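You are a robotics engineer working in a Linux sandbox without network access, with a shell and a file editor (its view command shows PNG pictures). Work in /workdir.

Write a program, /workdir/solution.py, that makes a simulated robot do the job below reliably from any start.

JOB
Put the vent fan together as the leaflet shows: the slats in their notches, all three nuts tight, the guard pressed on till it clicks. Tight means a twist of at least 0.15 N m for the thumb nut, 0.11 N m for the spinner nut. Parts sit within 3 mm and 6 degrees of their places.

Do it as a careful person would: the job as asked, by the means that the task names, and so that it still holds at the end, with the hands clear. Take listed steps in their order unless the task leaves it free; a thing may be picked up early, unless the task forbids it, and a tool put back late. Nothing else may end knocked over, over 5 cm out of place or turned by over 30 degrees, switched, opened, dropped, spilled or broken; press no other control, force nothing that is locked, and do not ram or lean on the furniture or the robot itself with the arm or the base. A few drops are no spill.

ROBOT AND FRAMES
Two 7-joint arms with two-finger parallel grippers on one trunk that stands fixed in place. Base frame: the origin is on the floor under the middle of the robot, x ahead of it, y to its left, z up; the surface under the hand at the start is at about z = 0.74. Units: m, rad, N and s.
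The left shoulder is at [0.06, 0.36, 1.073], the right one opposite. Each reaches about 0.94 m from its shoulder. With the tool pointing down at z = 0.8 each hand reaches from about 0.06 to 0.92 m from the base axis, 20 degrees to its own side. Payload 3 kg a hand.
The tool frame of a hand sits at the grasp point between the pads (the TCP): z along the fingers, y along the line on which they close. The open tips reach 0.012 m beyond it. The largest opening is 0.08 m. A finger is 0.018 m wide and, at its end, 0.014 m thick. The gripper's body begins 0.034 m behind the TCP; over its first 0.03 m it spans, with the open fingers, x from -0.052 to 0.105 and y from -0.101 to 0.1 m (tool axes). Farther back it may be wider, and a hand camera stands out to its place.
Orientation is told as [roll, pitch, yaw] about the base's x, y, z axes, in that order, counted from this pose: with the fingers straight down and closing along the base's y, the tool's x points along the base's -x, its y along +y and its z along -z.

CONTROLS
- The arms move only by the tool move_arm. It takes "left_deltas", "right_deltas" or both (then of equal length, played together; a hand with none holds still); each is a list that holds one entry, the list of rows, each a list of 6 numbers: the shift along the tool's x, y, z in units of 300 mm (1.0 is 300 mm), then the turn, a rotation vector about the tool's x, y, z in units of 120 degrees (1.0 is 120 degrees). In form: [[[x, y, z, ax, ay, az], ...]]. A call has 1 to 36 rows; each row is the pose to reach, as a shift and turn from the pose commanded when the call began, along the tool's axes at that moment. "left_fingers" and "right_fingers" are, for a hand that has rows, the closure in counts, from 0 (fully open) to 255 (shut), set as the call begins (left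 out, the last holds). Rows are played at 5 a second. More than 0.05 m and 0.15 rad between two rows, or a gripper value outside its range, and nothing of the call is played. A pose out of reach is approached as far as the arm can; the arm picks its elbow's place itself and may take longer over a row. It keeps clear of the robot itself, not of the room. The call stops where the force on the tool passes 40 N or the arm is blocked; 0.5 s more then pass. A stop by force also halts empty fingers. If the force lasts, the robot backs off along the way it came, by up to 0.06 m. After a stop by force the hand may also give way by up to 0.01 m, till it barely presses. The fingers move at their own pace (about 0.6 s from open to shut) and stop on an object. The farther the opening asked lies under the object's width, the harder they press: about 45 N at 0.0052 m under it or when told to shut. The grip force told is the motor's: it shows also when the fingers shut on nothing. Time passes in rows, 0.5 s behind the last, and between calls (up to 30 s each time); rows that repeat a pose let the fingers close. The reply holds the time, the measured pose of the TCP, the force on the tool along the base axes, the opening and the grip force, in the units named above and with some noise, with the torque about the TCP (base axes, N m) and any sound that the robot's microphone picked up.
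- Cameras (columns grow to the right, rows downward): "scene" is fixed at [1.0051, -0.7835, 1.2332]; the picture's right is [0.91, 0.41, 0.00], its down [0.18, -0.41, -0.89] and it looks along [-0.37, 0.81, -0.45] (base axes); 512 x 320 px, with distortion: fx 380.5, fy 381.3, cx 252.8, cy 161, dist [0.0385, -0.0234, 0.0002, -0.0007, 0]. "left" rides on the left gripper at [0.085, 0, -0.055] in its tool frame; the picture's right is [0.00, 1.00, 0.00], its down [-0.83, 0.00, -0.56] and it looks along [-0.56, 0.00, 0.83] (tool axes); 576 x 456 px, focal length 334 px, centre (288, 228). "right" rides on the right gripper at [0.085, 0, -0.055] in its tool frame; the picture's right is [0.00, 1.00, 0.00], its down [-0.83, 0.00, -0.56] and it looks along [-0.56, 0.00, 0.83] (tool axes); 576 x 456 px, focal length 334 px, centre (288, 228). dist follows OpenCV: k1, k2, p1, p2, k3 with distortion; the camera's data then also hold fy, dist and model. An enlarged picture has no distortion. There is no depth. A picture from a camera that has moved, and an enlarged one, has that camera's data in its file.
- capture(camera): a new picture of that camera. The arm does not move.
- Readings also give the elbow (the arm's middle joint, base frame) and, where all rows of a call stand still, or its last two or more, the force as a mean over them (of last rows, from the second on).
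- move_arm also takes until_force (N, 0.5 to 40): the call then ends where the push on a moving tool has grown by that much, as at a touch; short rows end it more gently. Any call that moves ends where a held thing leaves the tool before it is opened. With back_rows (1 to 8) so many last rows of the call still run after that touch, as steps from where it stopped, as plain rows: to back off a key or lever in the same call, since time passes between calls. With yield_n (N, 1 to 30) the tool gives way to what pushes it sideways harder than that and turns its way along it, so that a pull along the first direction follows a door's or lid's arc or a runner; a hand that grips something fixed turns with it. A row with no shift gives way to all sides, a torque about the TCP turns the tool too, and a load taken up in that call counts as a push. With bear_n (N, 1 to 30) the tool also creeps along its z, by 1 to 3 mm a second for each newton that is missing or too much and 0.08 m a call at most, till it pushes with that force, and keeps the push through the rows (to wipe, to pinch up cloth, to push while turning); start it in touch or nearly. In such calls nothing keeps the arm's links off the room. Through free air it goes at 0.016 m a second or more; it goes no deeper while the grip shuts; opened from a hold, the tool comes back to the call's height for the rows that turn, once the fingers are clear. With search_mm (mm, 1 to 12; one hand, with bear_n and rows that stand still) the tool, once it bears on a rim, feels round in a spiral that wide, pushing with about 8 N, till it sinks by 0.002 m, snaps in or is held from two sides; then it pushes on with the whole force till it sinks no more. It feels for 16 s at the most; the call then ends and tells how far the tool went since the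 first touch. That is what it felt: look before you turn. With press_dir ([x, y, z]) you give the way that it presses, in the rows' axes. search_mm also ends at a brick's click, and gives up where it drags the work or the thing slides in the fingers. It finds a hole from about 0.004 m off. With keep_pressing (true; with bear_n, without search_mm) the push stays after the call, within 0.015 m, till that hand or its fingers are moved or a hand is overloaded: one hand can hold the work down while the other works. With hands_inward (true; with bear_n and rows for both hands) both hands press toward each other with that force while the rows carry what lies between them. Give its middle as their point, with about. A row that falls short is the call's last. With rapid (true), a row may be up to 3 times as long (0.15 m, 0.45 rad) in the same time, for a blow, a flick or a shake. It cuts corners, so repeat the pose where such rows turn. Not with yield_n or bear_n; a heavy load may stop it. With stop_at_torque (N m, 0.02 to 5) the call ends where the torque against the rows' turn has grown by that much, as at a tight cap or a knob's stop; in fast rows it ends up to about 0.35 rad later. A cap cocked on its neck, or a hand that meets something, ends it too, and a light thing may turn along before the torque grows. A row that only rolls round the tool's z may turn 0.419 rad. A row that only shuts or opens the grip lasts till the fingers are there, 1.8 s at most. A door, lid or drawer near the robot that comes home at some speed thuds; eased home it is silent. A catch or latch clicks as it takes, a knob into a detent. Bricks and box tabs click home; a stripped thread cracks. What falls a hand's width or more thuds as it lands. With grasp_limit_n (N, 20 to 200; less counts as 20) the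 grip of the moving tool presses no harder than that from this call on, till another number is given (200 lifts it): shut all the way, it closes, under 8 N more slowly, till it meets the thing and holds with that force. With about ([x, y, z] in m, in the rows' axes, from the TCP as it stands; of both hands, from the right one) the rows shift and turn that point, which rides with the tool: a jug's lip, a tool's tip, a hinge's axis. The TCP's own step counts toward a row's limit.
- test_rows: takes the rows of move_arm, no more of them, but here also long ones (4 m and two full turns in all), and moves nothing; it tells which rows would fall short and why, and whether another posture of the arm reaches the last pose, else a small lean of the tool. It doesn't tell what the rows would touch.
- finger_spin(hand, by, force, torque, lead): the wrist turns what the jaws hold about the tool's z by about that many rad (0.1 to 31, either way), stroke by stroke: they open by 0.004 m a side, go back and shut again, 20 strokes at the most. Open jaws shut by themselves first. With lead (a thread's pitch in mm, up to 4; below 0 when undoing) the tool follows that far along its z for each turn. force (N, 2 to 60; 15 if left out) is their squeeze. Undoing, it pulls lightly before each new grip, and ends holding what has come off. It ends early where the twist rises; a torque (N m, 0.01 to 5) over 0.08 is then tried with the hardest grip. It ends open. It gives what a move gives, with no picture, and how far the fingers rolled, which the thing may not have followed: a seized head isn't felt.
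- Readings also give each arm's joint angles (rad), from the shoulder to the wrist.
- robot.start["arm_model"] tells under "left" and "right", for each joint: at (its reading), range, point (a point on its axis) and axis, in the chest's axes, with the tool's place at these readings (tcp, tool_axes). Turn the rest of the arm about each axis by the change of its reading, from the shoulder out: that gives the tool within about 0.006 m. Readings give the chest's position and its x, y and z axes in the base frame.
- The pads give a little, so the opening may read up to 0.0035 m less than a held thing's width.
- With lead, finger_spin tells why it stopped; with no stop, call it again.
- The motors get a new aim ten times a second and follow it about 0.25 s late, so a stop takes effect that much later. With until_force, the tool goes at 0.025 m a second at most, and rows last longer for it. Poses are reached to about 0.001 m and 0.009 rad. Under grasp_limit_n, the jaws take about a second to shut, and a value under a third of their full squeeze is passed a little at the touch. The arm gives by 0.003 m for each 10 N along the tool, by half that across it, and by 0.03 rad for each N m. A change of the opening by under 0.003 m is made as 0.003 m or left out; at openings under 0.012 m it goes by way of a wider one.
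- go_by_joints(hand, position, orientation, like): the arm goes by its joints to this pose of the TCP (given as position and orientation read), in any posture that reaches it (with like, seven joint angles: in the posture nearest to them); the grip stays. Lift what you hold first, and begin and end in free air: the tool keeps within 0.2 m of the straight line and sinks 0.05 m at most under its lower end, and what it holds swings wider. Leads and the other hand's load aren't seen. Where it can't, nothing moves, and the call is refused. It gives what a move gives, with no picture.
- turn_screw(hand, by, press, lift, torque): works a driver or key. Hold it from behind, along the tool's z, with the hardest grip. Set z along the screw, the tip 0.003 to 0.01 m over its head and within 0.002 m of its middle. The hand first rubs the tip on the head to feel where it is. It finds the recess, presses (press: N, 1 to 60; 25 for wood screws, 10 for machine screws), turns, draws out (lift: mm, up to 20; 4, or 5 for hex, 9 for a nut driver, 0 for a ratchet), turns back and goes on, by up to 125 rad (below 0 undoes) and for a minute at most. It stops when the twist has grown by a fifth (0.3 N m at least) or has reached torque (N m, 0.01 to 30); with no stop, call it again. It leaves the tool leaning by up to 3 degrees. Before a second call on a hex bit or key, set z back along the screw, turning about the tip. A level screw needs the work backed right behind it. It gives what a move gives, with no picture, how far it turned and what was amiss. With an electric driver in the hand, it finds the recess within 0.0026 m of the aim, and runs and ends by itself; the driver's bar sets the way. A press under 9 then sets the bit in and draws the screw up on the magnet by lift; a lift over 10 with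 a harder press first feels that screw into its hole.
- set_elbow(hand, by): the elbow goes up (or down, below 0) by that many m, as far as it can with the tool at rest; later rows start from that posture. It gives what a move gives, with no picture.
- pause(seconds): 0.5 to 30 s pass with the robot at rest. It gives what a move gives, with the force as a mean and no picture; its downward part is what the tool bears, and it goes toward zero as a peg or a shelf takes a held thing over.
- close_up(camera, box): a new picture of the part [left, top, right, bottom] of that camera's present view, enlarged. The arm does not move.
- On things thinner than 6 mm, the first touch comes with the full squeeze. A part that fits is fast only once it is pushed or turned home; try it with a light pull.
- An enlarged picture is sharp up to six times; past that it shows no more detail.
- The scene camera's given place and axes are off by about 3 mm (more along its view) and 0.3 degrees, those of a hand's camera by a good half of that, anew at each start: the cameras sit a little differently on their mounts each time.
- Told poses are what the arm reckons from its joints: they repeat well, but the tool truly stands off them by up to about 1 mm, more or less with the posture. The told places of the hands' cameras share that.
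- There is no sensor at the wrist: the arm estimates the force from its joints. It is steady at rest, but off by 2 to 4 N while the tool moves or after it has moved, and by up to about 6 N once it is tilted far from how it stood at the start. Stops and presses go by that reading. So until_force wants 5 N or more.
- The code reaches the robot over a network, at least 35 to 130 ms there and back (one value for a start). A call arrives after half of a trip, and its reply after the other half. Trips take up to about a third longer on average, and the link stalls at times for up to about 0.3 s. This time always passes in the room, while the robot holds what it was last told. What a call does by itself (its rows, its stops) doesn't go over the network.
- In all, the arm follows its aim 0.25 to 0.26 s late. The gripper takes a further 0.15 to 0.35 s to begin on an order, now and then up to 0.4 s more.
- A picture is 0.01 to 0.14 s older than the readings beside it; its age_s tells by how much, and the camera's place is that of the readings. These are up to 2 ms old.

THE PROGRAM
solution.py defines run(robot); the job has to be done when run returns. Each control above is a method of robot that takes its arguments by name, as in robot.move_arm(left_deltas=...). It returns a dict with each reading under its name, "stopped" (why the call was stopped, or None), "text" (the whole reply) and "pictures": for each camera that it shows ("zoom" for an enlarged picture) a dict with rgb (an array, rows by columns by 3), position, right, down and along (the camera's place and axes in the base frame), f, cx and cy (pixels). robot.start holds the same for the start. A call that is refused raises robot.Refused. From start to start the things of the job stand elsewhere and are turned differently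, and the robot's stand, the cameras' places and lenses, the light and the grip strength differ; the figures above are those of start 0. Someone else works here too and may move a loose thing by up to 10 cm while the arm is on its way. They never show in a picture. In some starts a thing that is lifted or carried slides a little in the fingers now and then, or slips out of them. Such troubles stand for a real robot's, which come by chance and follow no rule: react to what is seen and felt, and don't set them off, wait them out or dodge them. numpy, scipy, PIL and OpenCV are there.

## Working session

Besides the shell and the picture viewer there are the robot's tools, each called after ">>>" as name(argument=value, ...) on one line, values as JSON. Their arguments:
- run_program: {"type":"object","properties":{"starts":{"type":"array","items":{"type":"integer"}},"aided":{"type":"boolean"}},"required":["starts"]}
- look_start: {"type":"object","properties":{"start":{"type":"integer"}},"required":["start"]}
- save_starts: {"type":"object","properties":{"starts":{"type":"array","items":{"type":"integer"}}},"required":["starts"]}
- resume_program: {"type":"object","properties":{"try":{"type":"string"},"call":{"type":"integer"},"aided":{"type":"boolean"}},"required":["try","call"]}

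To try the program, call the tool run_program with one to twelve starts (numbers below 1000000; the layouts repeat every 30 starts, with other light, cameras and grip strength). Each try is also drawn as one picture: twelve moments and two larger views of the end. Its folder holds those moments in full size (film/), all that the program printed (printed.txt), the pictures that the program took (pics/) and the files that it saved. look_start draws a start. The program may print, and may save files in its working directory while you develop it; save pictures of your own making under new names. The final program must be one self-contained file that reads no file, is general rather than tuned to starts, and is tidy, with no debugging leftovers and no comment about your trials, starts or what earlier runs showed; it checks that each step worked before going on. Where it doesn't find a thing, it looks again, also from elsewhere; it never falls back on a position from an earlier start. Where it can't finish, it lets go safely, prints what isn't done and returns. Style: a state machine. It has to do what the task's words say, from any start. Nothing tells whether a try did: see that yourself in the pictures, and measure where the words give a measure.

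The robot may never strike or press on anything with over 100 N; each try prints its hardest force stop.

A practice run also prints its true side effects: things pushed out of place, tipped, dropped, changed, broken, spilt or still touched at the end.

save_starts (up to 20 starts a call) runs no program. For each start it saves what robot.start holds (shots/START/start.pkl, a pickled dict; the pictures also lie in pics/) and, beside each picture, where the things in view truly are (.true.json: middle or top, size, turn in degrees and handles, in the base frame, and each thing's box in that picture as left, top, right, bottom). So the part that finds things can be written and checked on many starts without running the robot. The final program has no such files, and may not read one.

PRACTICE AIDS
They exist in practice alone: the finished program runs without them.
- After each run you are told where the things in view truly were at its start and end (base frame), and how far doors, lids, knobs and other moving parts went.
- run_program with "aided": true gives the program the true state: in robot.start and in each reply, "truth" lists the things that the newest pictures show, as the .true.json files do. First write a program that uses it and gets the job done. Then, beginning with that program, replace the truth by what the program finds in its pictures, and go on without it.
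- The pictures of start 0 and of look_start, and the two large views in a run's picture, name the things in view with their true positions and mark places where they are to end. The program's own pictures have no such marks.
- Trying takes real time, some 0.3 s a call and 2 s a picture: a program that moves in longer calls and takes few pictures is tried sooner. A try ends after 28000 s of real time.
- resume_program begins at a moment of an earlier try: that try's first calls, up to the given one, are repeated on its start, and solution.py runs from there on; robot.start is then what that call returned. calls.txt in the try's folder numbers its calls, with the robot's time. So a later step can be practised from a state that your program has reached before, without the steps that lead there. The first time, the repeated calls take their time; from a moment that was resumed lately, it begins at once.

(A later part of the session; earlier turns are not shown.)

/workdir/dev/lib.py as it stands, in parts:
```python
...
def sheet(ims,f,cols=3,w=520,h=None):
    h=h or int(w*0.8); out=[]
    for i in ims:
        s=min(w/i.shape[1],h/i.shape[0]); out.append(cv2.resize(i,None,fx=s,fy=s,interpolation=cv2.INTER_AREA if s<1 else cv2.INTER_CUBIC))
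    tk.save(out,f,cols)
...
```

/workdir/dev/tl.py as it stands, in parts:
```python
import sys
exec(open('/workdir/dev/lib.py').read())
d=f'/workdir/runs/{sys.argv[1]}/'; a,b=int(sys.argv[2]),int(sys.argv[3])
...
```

>>> run_program(starts=[500,501,502,503,504,505,506,507,508,509])

```text
start 500: the program ran to its end; ended at 1053 s after 723 calls; force stops 0; side effects: none; picture: runs/065_start500/film.png
truly, at the start (base frame, m): louvre frame middle [0.637, -0.078, 0.755], turned 87.0 degrees; louvre slat middle [0.777, 0.109, 0.749], turned -178.0 degrees; louvre slat middle [0.775, 0.164, 0.749], turned -178.0 degrees; louvre slat middle [0.772, 0.219, 0.749], turned -178.0 degrees; louvre slat middle [0.77, 0.274, 0.749], turned -178.0 degrees; motor housing middle [0.634, -0.351, 0.78], turned 90.0 degrees; fan wheel middle [0.623, 0.253, 0.755], turned 92.0 degrees; thumb nut middle [0.768, -0.425, 0.752], turned 90.0 degrees; thumb nut middle [0.767, -0.355, 0.752], turned 90.0 degrees; spinner nut middle [0.767, -0.28, 0.753], turned 90.0 degrees; finger guard middle [0.628, 0.125, 0.765], turned 92.0 degrees; fan leaflet middle [0.414, -0.061, 0.873], turned 92.0 degrees; slat tray middle [0.706, 0.189, 0.747], turned 92.0 degrees; fan housing tray middle [0.682, -0.351, 0.747], turned 90.0 degrees
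truly, at the end (base frame, m): louvre frame middle [0.653, -0.088, 0.755], turned -147.0 degrees; louvre slat middle [0.63, -0.054, 0.751], turned -147.0 degrees; louvre slat middle [0.645, -0.078, 0.751], turned -147.0 degrees; louvre slat middle [0.66, -0.102, 0.751], turned -147.0 degrees; louvre slat middle [0.675, -0.125, 0.751], turned -147.0 degrees; motor housing middle [0.653, -0.088, 0.792], turned -147.0 degrees; fan wheel middle [0.653, -0.088, 0.807], turned 80.0 degrees; thumb nut middle [0.633, -0.18, 0.768], turned 83.0 degrees; thumb nut middle [0.672, 0.003, 0.768], turned -98.0 degrees; spinner nut middle [0.653, -0.088, 0.827], turned 159.0 degrees; finger guard middle [0.653, -0.088, 0.835], turned 92.0 degrees; fan housing tray middle [0.682, -0.351, 0.747], turned 90.0 degrees; slat tray middle [0.706, 0.189, 0.747], turned 92.0 degrees; fan leaflet middle [0.414, -0.061, 0.873], turned 92.0 degrees
Done.

start 501: the program ran to its end; ended at 1082 s after 723 calls; force stops 0; side effects: none; picture: runs/065_start501/film.png
truly, at the start (base frame, m): louvre frame middle [0.57, -0.063, 0.755], turned 99.0 degrees; louvre slat middle [0.672, 0.113, 0.749], turned -176.0 degrees; louvre slat middle [0.668, 0.168, 0.749], turned -176.0 degrees; louvre slat middle [0.664, 0.223, 0.749], turned -176.0 degrees; louvre slat middle [0.661, 0.277, 0.749], turned -176.0 degrees; motor housing middle [0.542, -0.345, 0.78], turned 90.0 degrees; fan wheel middle [0.514, 0.253, 0.755], turned 94.0 degrees; thumb nut middle [0.675, -0.42, 0.752], turned 90.0 degrees; thumb nut middle [0.675, -0.35, 0.752], turned 90.0 degrees; spinner nut middle [0.675, -0.275, 0.753], turned 90.0 degrees; finger guard middle [0.523, 0.125, 0.765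], turned 94.0 degrees; slat tray middle [0.598, 0.191, 0.747], turned 94.0 degrees; fan housing tray middle [0.59, -0.345, 0.747], turned 90.0 degrees; fan leaflet middle [0.321, -0.039, 0.873], turned 89.0 degrees
truly, at the end (base frame, m): louvre frame middle [0.555, -0.085, 0.755], turned -144.0 degrees; louvre slat middle [0.53, -0.052, 0.751], turned -144.0 degrees; louvre slat middle [0.547, -0.075, 0.751], turned -144.0 degrees; louvre slat middle [0.58, -0.12, 0.751], turned -144.0 degrees; motor housing middle [0.556, -0.085, 0.792], turned -144.0 degrees; fan wheel middle [0.556, -0.086, 0.807], turned 89.0 degrees; thumb nut middle [0.54, -0.177, 0.768], turned 90.0 degrees; thumb nut middle [0.57, 0.007, 0.768], turned -96.0 degrees; spinner nut middle [0.556, -0.085, 0.827], turned 160.0 degrees; finger guard middle [0.556, -0.085, 0.835], turned 95.0 degrees; fan housing tray middle [0.59, -0.345, 0.747], turned 90.0 degrees; slat tray middle [0.599, 0.191, 0.747], turned 94.0 degrees
housing: the housing has slid in the fingers
Done.

start 502: the program ran to its end; ended at 1094 s after 732 calls; force stops 0; side effects: none; picture: runs/065_start502/film.png
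truly, at the start (base frame, m): louvre frame middle [0.592, -0.068, 0.755], turned 99.0 degrees; louvre slat middle [0.671, 0.112, 0.749], turned 180.0 degrees; louvre slat middle [0.672, 0.167, 0.749], turned 180.0 degrees; louvre slat middle [0.672, 0.222, 0.749], turned 180.0 degrees; louvre slat middle [0.673, 0.277, 0.749], turned 180.0 degrees; motor housing middle [0.531, -0.37, 0.78], turned 91.0 degrees; fan wheel middle [0.525, 0.264, 0.755], turned 90.0 degrees; thumb nut middle [0.665, -0.443, 0.752], turned 91.0 degrees; thumb nut middle [0.664, -0.373, 0.752], turned 91.0 degrees; spinner nut middle [0.663, -0.298, 0.753], turned 91.0 degrees; finger guard middle [0.524, 0.136, 0.765], turned 90.0 degrees; fan leaflet middle [0.317, -0.011, 0.873], turned 93.0 degrees; slat tray middle [0.604, 0.195, 0.747], turned 90.0 degrees; fan housing tray middle [0.579, -0.369, 0.747], turned 91.0 degrees
truly, at the end (base frame, m): louvre frame middle [0.557, -0.097, 0.755], turned -156.0 degrees; louvre slat middle [0.54, -0.059, 0.751], turned -156.0 degrees; louvre slat middle [0.552, -0.085, 0.751], turned -156.0 degrees; louvre slat middle [0.563, -0.11, 0.751], turned -156.0 degrees; louvre slat middle [0.574, -0.136, 0.751], turned -156.0 degrees; motor housing middle [0.557, -0.097, 0.792], turned -156.0 degrees; fan wheel middle [0.557, -0.096, 0.807], turned 70.0 degrees; thumb nut middle [0.524, -0.184, 0.768], turned 78.0 degrees; thumb nut middle [0.591, -0.01, 0.768], turned -102.0 degrees; spinner nut middle [0.557, -0.097, 0.827], turned 90.0 degrees; finger guard middle [0.557, -0.097, 0.835], turned 86.0 degrees; fan housing tray middle [0.579, -0.369, 0.747], turned 91.0 degrees; slat tray middle [0.604, 0.195, 0.747], turned 90.0 degrees
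spinner: the spinner nut has moved
Done.

start 503: the program ran to its end; ended at 1031 s after 693 calls; force stops 0; side effects: none; picture: runs/065_start503/film.png
truly, at the start (base frame, m): louvre frame middle [0.76, -0.08, 0.755], turned 90.0 degrees; louvre slat middle [0.813, 0.088, 0.749], turned 176.0 degrees; louvre slat middle [0.817, 0.143, 0.749], turned 176.0 degrees; louvre slat middle [0.821, 0.198, 0.749], turned 176.0 degrees; louvre slat middle [0.825, 0.252, 0.749], turned 176.0 degrees; motor housing middle [0.683, -0.351, 0.78], turned 87.0 degrees; fan wheel middle [0.676, 0.249, 0.755], turned 86.0 degrees; thumb nut middle [0.812, -0.432, 0.752], turned 87.0 degrees; thumb nut middle [0.815, -0.362, 0.752], turned 87.0 degrees; spinner nut middle [0.819, -0.287, 0.753], turned 87.0 degrees; finger guard middle [0.667, 0.121, 0.765], turned 86.0 degrees; slat tray middle [0.751, 0.175, 0.747], turned 86.0 degrees; fan leaflet middle [0.47, -0.08, 0.873], turned 90.0 degrees
truly, at the end (base frame, m): louvre frame middle [0.707, -0.094, 0.755], turned -145.0 degrees; louvre slat middle [0.684, -0.059, 0.751], turned -145.0 degrees; louvre slat middle [0.7, -0.083, 0.751], turned -145.0 degrees; louvre slat middle [0.716, -0.106, 0.751], turned -145.0 degrees; louvre slat middle [0.732, -0.129, 0.751], turned -145.0 degrees; motor housing middle [0.708, -0.093, 0.792], turned -145.0 degrees; fan wheel middle [0.707, -0.094, 0.807], turned 78.0 degrees; thumb nut middle [0.691, -0.186, 0.768], turned 79.0 degrees; thumb nut middle [0.723, -0.002, 0.768], turned -100.0 degrees; spinner nut middle [0.708, -0.093, 0.827], turned 159.0 degrees; finger guard middle [0.708, -0.093, 0.835], turned 86.0 degrees; fan housing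 tray middle [0.731, -0.353, 0.747], turned 87.0 degrees; slat tray middle [0.751, 0.175, 0.747], turned 86.0 degrees; fan leaflet middle [0.47, -0.08, 0.873], turned 90.0 degrees
Done.

start 504: the program ran to its end; ended at 1081 s after 736 calls; force stops 0; side effects: none; picture: runs/065_start504/film.png
truly, at the start (base frame, m): louvre frame middle [0.548, -0.135, 0.755], turned 15.0 degrees; louvre slat middle [0.658, 0.052, 0.749], turned 180.0 degrees; louvre slat middle [0.658, 0.107, 0.749], turned 180.0 degrees; louvre slat middle [0.658, 0.162, 0.749], turned 180.0 degrees; louvre slat middle [0.658, 0.217, 0.749], turned 180.0 degrees; motor housing middle [0.542, -0.395, 0.78], turned 90.0 degrees; fan wheel middle [0.51, 0.203, 0.755], turned 90.0 degrees; thumb nut middle [0.675, -0.47, 0.752], turned 90.0 degrees; thumb nut middle [0.675, -0.4, 0.752], turned 90.0 degrees; spinner nut middle [0.675, -0.325, 0.753], turned 90.0 degrees; finger guard middle [0.51, 0.075, 0.765], turned 90.0 degrees; fan leaflet middle [0.313, -0.135, 0.873], turned 90.0 degrees; fan housing tray middle [0.59, -0.395, 0.747], turned 90.0 degrees; slat tray middle [0.59, 0.135, 0.747], turned 90.0 degrees
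truly, at the end (base frame, m): louvre frame middle [0.545, -0.136, 0.755], turned -139.0 degrees; louvre slat middle [0.518, -0.105, 0.751], turned -139.0 degrees; louvre slat middle [0.536, -0.127, 0.751], turned -139.0 degrees; louvre slat middle [0.555, -0.148, 0.751], turned -139.0 degrees; louvre slat middle [0.573, -0.169, 0.751], turned -139.0 degrees; motor housing middle [0.546, -0.135, 0.792], turned -139.0 degrees; fan wheel middle [0.546, -0.135, 0.807], turned 87.0 degrees; thumb nut middle [0.538, -0.229, 0.768], turned 104.0 degrees; thumb nut middle [0.552, -0.043, 0.768], turned -74.0 degrees; spinner nut middle [0.546, -0.135, 0.827], turned 167.0 degrees; finger guard middle [0.546, -0.135, 0.835], turned 87.0 degrees; fan housing tray middle [0.59, -0.395, 0.747], turned 90.0 degrees; fan leaflet middle [0.313, -0.135, 0.873], turned 90.0 degrees; slat tray middle [0.59, 0.135, 0.747], turned 90.0 degrees
housing: the housing has slid in the fingers
Done.

start 505: the program ran to its end; ended at 1136 s after 763 calls; force stops 0; side effects: none; picture: runs/065_start505/film.png
truly, at the start (base frame, m): louvre frame middle [0.678, -0.101, 0.755], turned 91.0 degrees; louvre slat middle [0.784, 0.07, 0.749], turned -175.0 degrees; louvre slat middle [0.779, 0.124, 0.749], turned -175.0 degrees; louvre slat middle [0.775, 0.179, 0.749], turned -175.0 degrees; louvre slat middle [0.77, 0.234, 0.749], turned -175.0 degrees; motor housing middle [0.642, -0.395, 0.78], turned 90.0 degrees; fan wheel middle [0.623, 0.206, 0.755], turned 95.0 degrees; thumb nut middle [0.775, -0.47, 0.752], turned 90.0 degrees; thumb nut middle [0.775, -0.4, 0.752], turned 90.0 degrees; spinner nut middle [0.775, -0.325, 0.753], turned 90.0 degrees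; finger guard middle [0.635, 0.079, 0.765], turned 95.0 degrees; fan leaflet middle [0.412, -0.128, 0.873], turned 91.0 degrees; fan housing tray middle [0.69, -0.395, 0.747], turned 90.0 degrees; slat tray middle [0.709, 0.146, 0.747], turned 95.0 degrees
truly, at the end (base frame, m): louvre frame middle [0.647, -0.131, 0.755], turned -148.0 degrees; louvre slat middle [0.625, -0.097, 0.751], turned -148.0 degrees; louvre slat middle [0.64, -0.121, 0.751], turned -148.0 degrees; louvre slat middle [0.669, -0.168, 0.751], turned -148.0 degrees; motor housing middle [0.647, -0.131, 0.792], turned -149.0 degrees; fan wheel middle [0.648, -0.131, 0.807], turned 83.0 degrees; thumb nut middle [0.625, -0.222, 0.768], turned 84.0 degrees; thumb nut middle [0.669, -0.041, 0.768], turned -95.0 degrees; spinner nut middle [0.647, -0.131, 0.827], turned 148.0 degrees; finger guard middle [0.647, -0.131, 0.835], turned 85.0 degrees; fan housing tray middle [0.69, -0.395, 0.747], turned 90.0 degrees; fan leaflet middle [0.412, -0.128, 0.873], turned 91.0 degrees; slat tray middle [0.709, 0.146, 0.747], turned 95.0 degrees
slats: the slat has moved
slats: the slat has slid in the fingers
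recover: the left arm was stopped: stopped in row 9 (left hand): the held thing left the tool; the commanded pose is now the measured one
Done.

start 506: the program ran to its end; ended at 1022 s after 715 calls; force stops 0; side effects: none; picture: runs/065_start506/film.png
truly, at the start (base frame, m): louvre frame middle [0.694, -0.069, 0.755], turned 93.0 degrees; louvre slat middle [0.76, 0.101, 0.749], turned 175.0 degrees; louvre slat middle [0.765, 0.156, 0.749], turned 175.0 degrees; louvre slat middle [0.769, 0.211, 0.749], turned 175.0 degrees; louvre slat middle [0.773, 0.265, 0.749], turned 175.0 degrees; motor housing middle [0.626, -0.361, 0.78], turned 90.0 degrees; fan wheel middle [0.625, 0.263, 0.755], turned 85.0 degrees; thumb nut middle [0.759, -0.436, 0.752], turned 90.0 degrees; thumb nut middle [0.759, -0.366, 0.752], turned 90.0 degrees; spinner nut middle [0.759, -0.291, 0.753], turned 90.0 degrees; finger guard middle [0.614, 0.136, 0.765], turned 85.0 degrees; fan leaflet middle [0.42, -0.08, 0.873], turned 90.0 degrees; fan housing tray middle [0.674, -0.361, 0.747], turned 90.0 degrees; slat tray middle [0.699, 0.189, 0.747], turned 85.0 degrees
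truly, at the end (base frame, m): louvre frame middle [0.658, -0.093, 0.755], turned -140.0 degrees; louvre slat middle [0.631, -0.062, 0.751], turned -140.0 degrees; louvre slat middle [0.649, -0.084, 0.751], turned -140.0 degrees; louvre slat middle [0.667, -0.105, 0.751], turned -140.0 degrees; louvre slat middle [0.685, -0.126, 0.751], turned -140.0 degrees; motor housing middle [0.658, -0.093, 0.792], turned -140.0 degrees; fan wheel middle [0.659, -0.093, 0.807], turned 81.0 degrees; thumb nut middle [0.65, -0.186, 0.768], turned 94.0 degrees; thumb nut middle [0.666, 0.0, 0.768], turned -92.0 degrees; spinner nut middle [0.658, -0.093, 0.827], turned 166.0 degrees; finger guard middle [0.658, -0.093, 0.835], turned 85.0 degrees; fan housing tray middle [0.674, -0.361, 0.747], turned 90.0 degrees; slat tray middle [0.699, 0.189, 0.747], turned 85.0 degrees; fan leaflet middle [0.42, -0.08, 0.873], turned 90.0 degrees
Done.

start 507: the program ran to its end; ended at 1068 s after 730 calls; force stops 1, the hardest at 40 N; side effects: none; picture: runs/065_start507/film.png
truly, at the start (base frame, m): louvre frame middle [0.587, 0.051, 0.755], turned 86.0 degrees; louvre slat middle [0.658, 0.202, 0.749], turned 180.0 degrees; louvre slat middle [0.658, 0.257, 0.749], turned 180.0 degrees; louvre slat middle [0.658, 0.312, 0.749], turned 180.0 degrees; louvre slat middle [0.658, 0.367, 0.749], turned 180.0 degrees; motor housing middle [0.53, -0.25, 0.78], turned 90.0 degrees; fan wheel middle [0.51, 0.353, 0.755], turned 90.0 degrees; thumb nut middle [0.662, -0.325, 0.752], turned 90.0 degrees; thumb nut middle [0.663, -0.255, 0.752], turned 90.0 degrees; spinner nut middle [0.663, -0.18, 0.753], turned 90.0 degrees; finger guard middle [0.51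, 0.225, 0.765], turned 90.0 degrees; slat tray middle [0.59, 0.285, 0.747], turned 90.0 degrees; fan leaflet middle [0.314, -0.039, 0.873], turned 89.0 degrees; fan housing tray middle [0.578, -0.25, 0.747], turned 90.0 degrees
truly, at the end (base frame, m): louvre frame middle [0.551, 0.012, 0.755], turned -157.0 degrees; louvre slat middle [0.556, -0.002, 0.751], turned -157.0 degrees; louvre slat middle [0.535, 0.05, 0.751], turned -157.0 degrees; louvre slat middle [0.545, 0.024, 0.751], turned -157.0 degrees; louvre slat middle [0.567, -0.028, 0.751], turned -157.0 degrees; motor housing middle [0.552, 0.012, 0.792], turned -157.0 degrees; fan wheel middle [0.552, 0.013, 0.807], turned 70.0 degrees; thumb nut middle [0.516, -0.074, 0.768], turned 78.0 degrees; thumb nut middle [0.586, 0.098, 0.768], turned -109.0 degrees; spinner nut middle [0.552, 0.012, 0.827], turned 149.0 degrees; finger guard middle [0.552, 0.012, 0.835], turned 90.0 degrees; slat tray middle [0.59, 0.285, 0.747], turned 90.0 degrees; fan housing tray middle [0.578, -0.25, 0.747], turned 90.0 degrees
slats: the slat has moved
slats: the fingers met something at the slat
Done.

start 508: the program ran to its end; ended at 1319 s after 817 calls; force stops 0; side effects: none; picture: runs/065_start508/film.png
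truly, at the start (base frame, m): louvre frame middle [0.587, 0.069, 0.755], turned 66.0 degrees; louvre slat middle [0.718, 0.272, 0.749], turned -177.0 degrees; louvre slat middle [0.715, 0.327, 0.749], turned -177.0 degrees; louvre slat middle [0.712, 0.382, 0.749], turned -177.0 degrees; louvre slat middle [0.709, 0.437, 0.749], turned -177.0 degrees; motor housing middle [0.592, -0.195, 0.78], turned 90.0 degrees; fan wheel middle [0.562, 0.415, 0.755], turned 93.0 degrees; thumb nut middle [0.725, -0.27, 0.752], turned 90.0 degrees; thumb nut middle [0.725, -0.2, 0.752], turned 90.0 degrees; spinner nut middle [0.725, -0.125, 0.753], turned 90.0 degrees; finger guard middle [0.569, 0.287, 0.765], turned 93.0 degrees; fan leaflet middle [0.37, 0.07, 0.873], turned 90.0 degrees; fan housing tray middle [0.64, -0.195, 0.747], turned 90.0 degrees; slat tray middle [0.646, 0.351, 0.747], turned 93.0 degrees
truly, at the end (base frame, m): louvre frame middle [0.607, 0.07, 0.755], turned -158.0 degrees; louvre slat middle [0.59, 0.109, 0.751], turned -158.0 degrees; louvre slat middle [0.601, 0.083, 0.751], turned -158.0 degrees; louvre slat middle [0.611, 0.057, 0.751], turned -158.0 degrees; louvre slat middle [0.622, 0.03, 0.751], turned -158.0 degrees; motor housing middle [0.608, 0.07, 0.792], turned -158.0 degrees; fan wheel middle [0.607, 0.07, 0.807], turned 71.0 degrees; thumb nut middle [0.57, -0.015, 0.768], turned 84.0 degrees; thumb nut middle [0.644, 0.156, 0.768], turned -105.0 degrees; spinner nut middle [0.608, 0.07, 0.827], turned 148.0 degrees; finger guard middle [0.608, 0.07, 0.835], turned 93.0 degrees; slat tray middle [0.646, 0.351, 0.747], turned 93.0 degrees; fan housing tray middle [0.639, -0.194, 0.747], turned 90.0 degrees; fan leaflet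 middle [0.37, 0.07, 0.873], turned 90.0 degrees
housing: the right arm was stopped: stopped in row 9 (right hand): the held thing left the tool; the commanded pose is now the measured one
retrieve: the fingers met something at the housing
housing: the housing has slid in the fingers
recover: the right arm was stopped: stopped in row 17 (right hand): the held thing left the tool; the commanded pose is now the measured one
housing: the housing has slid in the fingers
Done.

start 509: the program ran to its end; ended at 1066 s after 715 calls; force stops 0; side effects: none; picture: runs/065_start509/film.png
truly, at the start (base frame, m): louvre frame middle [0.549, -0.061, 0.755], turned -9.0 degrees; louvre slat middle [0.658, 0.152, 0.749], turned 180.0 degrees; louvre slat middle [0.658, 0.207, 0.749], turned 180.0 degrees; louvre slat middle [0.658, 0.262, 0.749], turned 180.0 degrees; louvre slat middle [0.658, 0.317, 0.749], turned 180.0 degrees; motor housing middle [0.529, -0.32, 0.78], turned 92.0 degrees; fan wheel middle [0.51, 0.303, 0.755], turned 90.0 degrees; thumb nut middle [0.664, -0.391, 0.752], turned 92.0 degrees; thumb nut middle [0.662, -0.321, 0.752], turned 92.0 degrees; spinner nut middle [0.66, -0.246, 0.753], turned 92.0 degrees; finger guard middle [0.51, 0.175, 0.765], turned 90.0 degrees; slat tray middle [0.59, 0.235, 0.747], turned 90.0 degrees; fan leaflet middle [0.309, -0.065, 0.873], turned 91.0 degrees; fan housing tray middle [0.577, -0.318, 0.747], turned 92.0 degrees
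truly, at the end (base frame, m): louvre frame middle [0.541, -0.048, 0.755], turned -148.0 degrees; louvre slat middle [0.519, -0.014, 0.751], turned -148.0 degrees; louvre slat middle [0.534, -0.038, 0.751], turned -148.0 degrees; louvre slat middle [0.549, -0.061, 0.751], turned -148.0 degrees; louvre slat middle [0.564, -0.085, 0.751], turned -148.0 degrees; motor housing middle [0.543, -0.049, 0.792], turned -148.0 degrees; fan wheel middle [0.542, -0.048, 0.807], turned 78.0 degrees; thumb nut middle [0.521, -0.139, 0.768], turned 97.0 degrees; thumb nut middle [0.562, 0.043, 0.768], turned -98.0 degrees; spinner nut middle [0.543, -0.049, 0.827], turned 158.0 degrees; finger guard middle [0.543, -0.049, 0.835], turned 90.0 degrees; fan housing tray middle [0.577, -0.318, 0.747], turned 92.0 degrees; slat tray middle [0.59, 0.235, 0.747], turned 90.0 degrees; fan leaflet middle [0.309, -0.065, 0.873], turned 91.0 degrees
Done.
```

```bash
cd /workdir && ls runs/065_start507 runs/065_start507/film | head -30; grep -n -i "stop\|force" runs/065_start507/calls.txt | grep -vi "until_force" | head -5 | cut -c1-250; head -3 runs/065_start507/calls.txt | cut -c1-250; cat dev/tl.py | head -20; cat > dev/endchk.py <<'E'
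exec(open('/workdir/dev/lib.py').read())
ims=[]
for s in range(500,510):
    f=sorted(glob.glob(f'/workdir/runs/065_start{s}/pics/*_left.png'))[-1]; im=np.array(Image.open(f).convert('RGB'))[90:440,100:480].copy()
    cv2.putText(im,str(s),(5,25),0,0.9,(255,0,0),2); ims.append(im)
for s in (501,505):
    R=sorted(glob.glob(f'/workdir/runs/065_start{s}/pics/*_right.png')); f=R[5]; im=np.array(Image.open(f).convert('RGB'))[40:390,100:480].copy()
    cv2.putText(im,f'{s} before housing',(5,25),0,0.9,(255,0,0),2); ims.append(im)
sheet(ims,'/workdir/pics/endchk.png',4,340,315)
E
python dev/endchk.py
```

```text
runs/065_start507:
calls.txt
film
film.png
pics
printed.txt
solution.py

runs/065_start507/film:
00_0s.png
01_35s.png
02_81s.png
03_125s.png
04_178s.png
05_257s.png
06_363s.png
07_498s.png
08_687s.png
09_803s.png
10_940s.png
11_1068s.png
1 1.2 s move_arm
2 2.1 s move_arm
3 3.7 s move_arm
import sys
exec(open('/workdir/dev/lib.py').read())
d=f'/workdir/runs/{sys.argv[1]}/'; a,b=int(sys.argv[2]),int(sys.argv[3])
calls=[l.split() for l in open(d+'calls.txt')]
fs=iter(sorted((f for f in glob.glob(d+'pics/*.png') if '/000_' not in f),key=lambda f:int(f.split('/')[-1].split('_')[0])))
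last=0;out=''
for c in calls:
    f=next(fs) if c[3]=='capture' else None
    if a<=int(c[0])<=b:
        out+=f"\n#{c[0]} {f.split('/')[-1]} {show(picview(f).hand).round(0)[[0,1,2,5]]} then " if f else f'{float(c[1])-last:.1f} '
    last=float(c[1])
print(out)
```

View /workdir/pics/endchk.png

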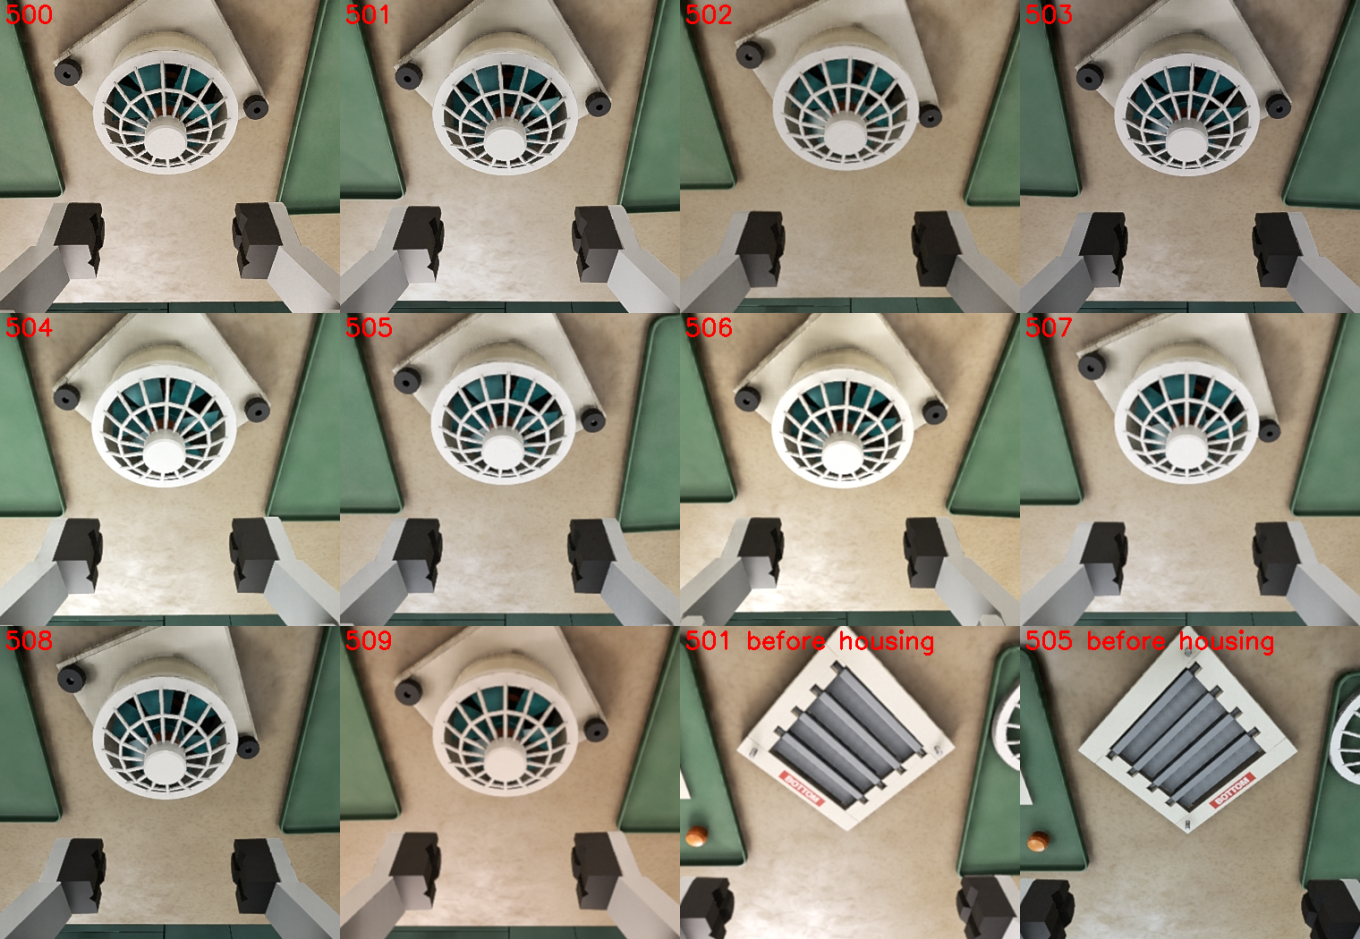

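View /workdir/runs/065_start508/film.png

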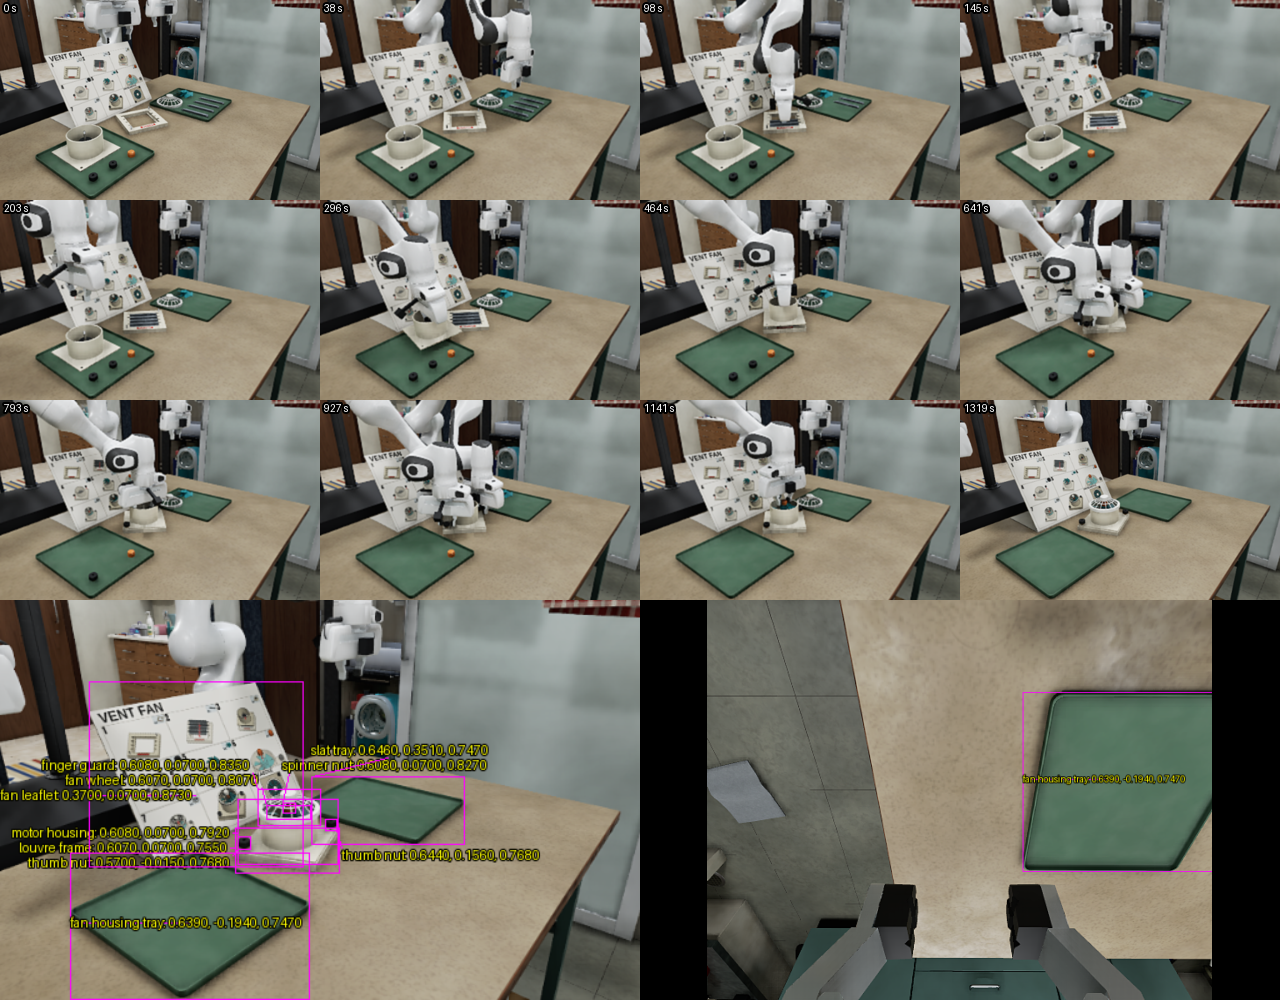

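```bash
cd /workdir && md5sum solution.py runs/065_start500/solution.py solution_final_v15.py
```

```text
fc58232d2e4728847a2635501a418be3  solution.py
fc58232d2e4728847a2635501a418be3  runs/065_start500/solution.py
fc58232d2e4728847a2635501a418be3  solution_final_v15.py
```

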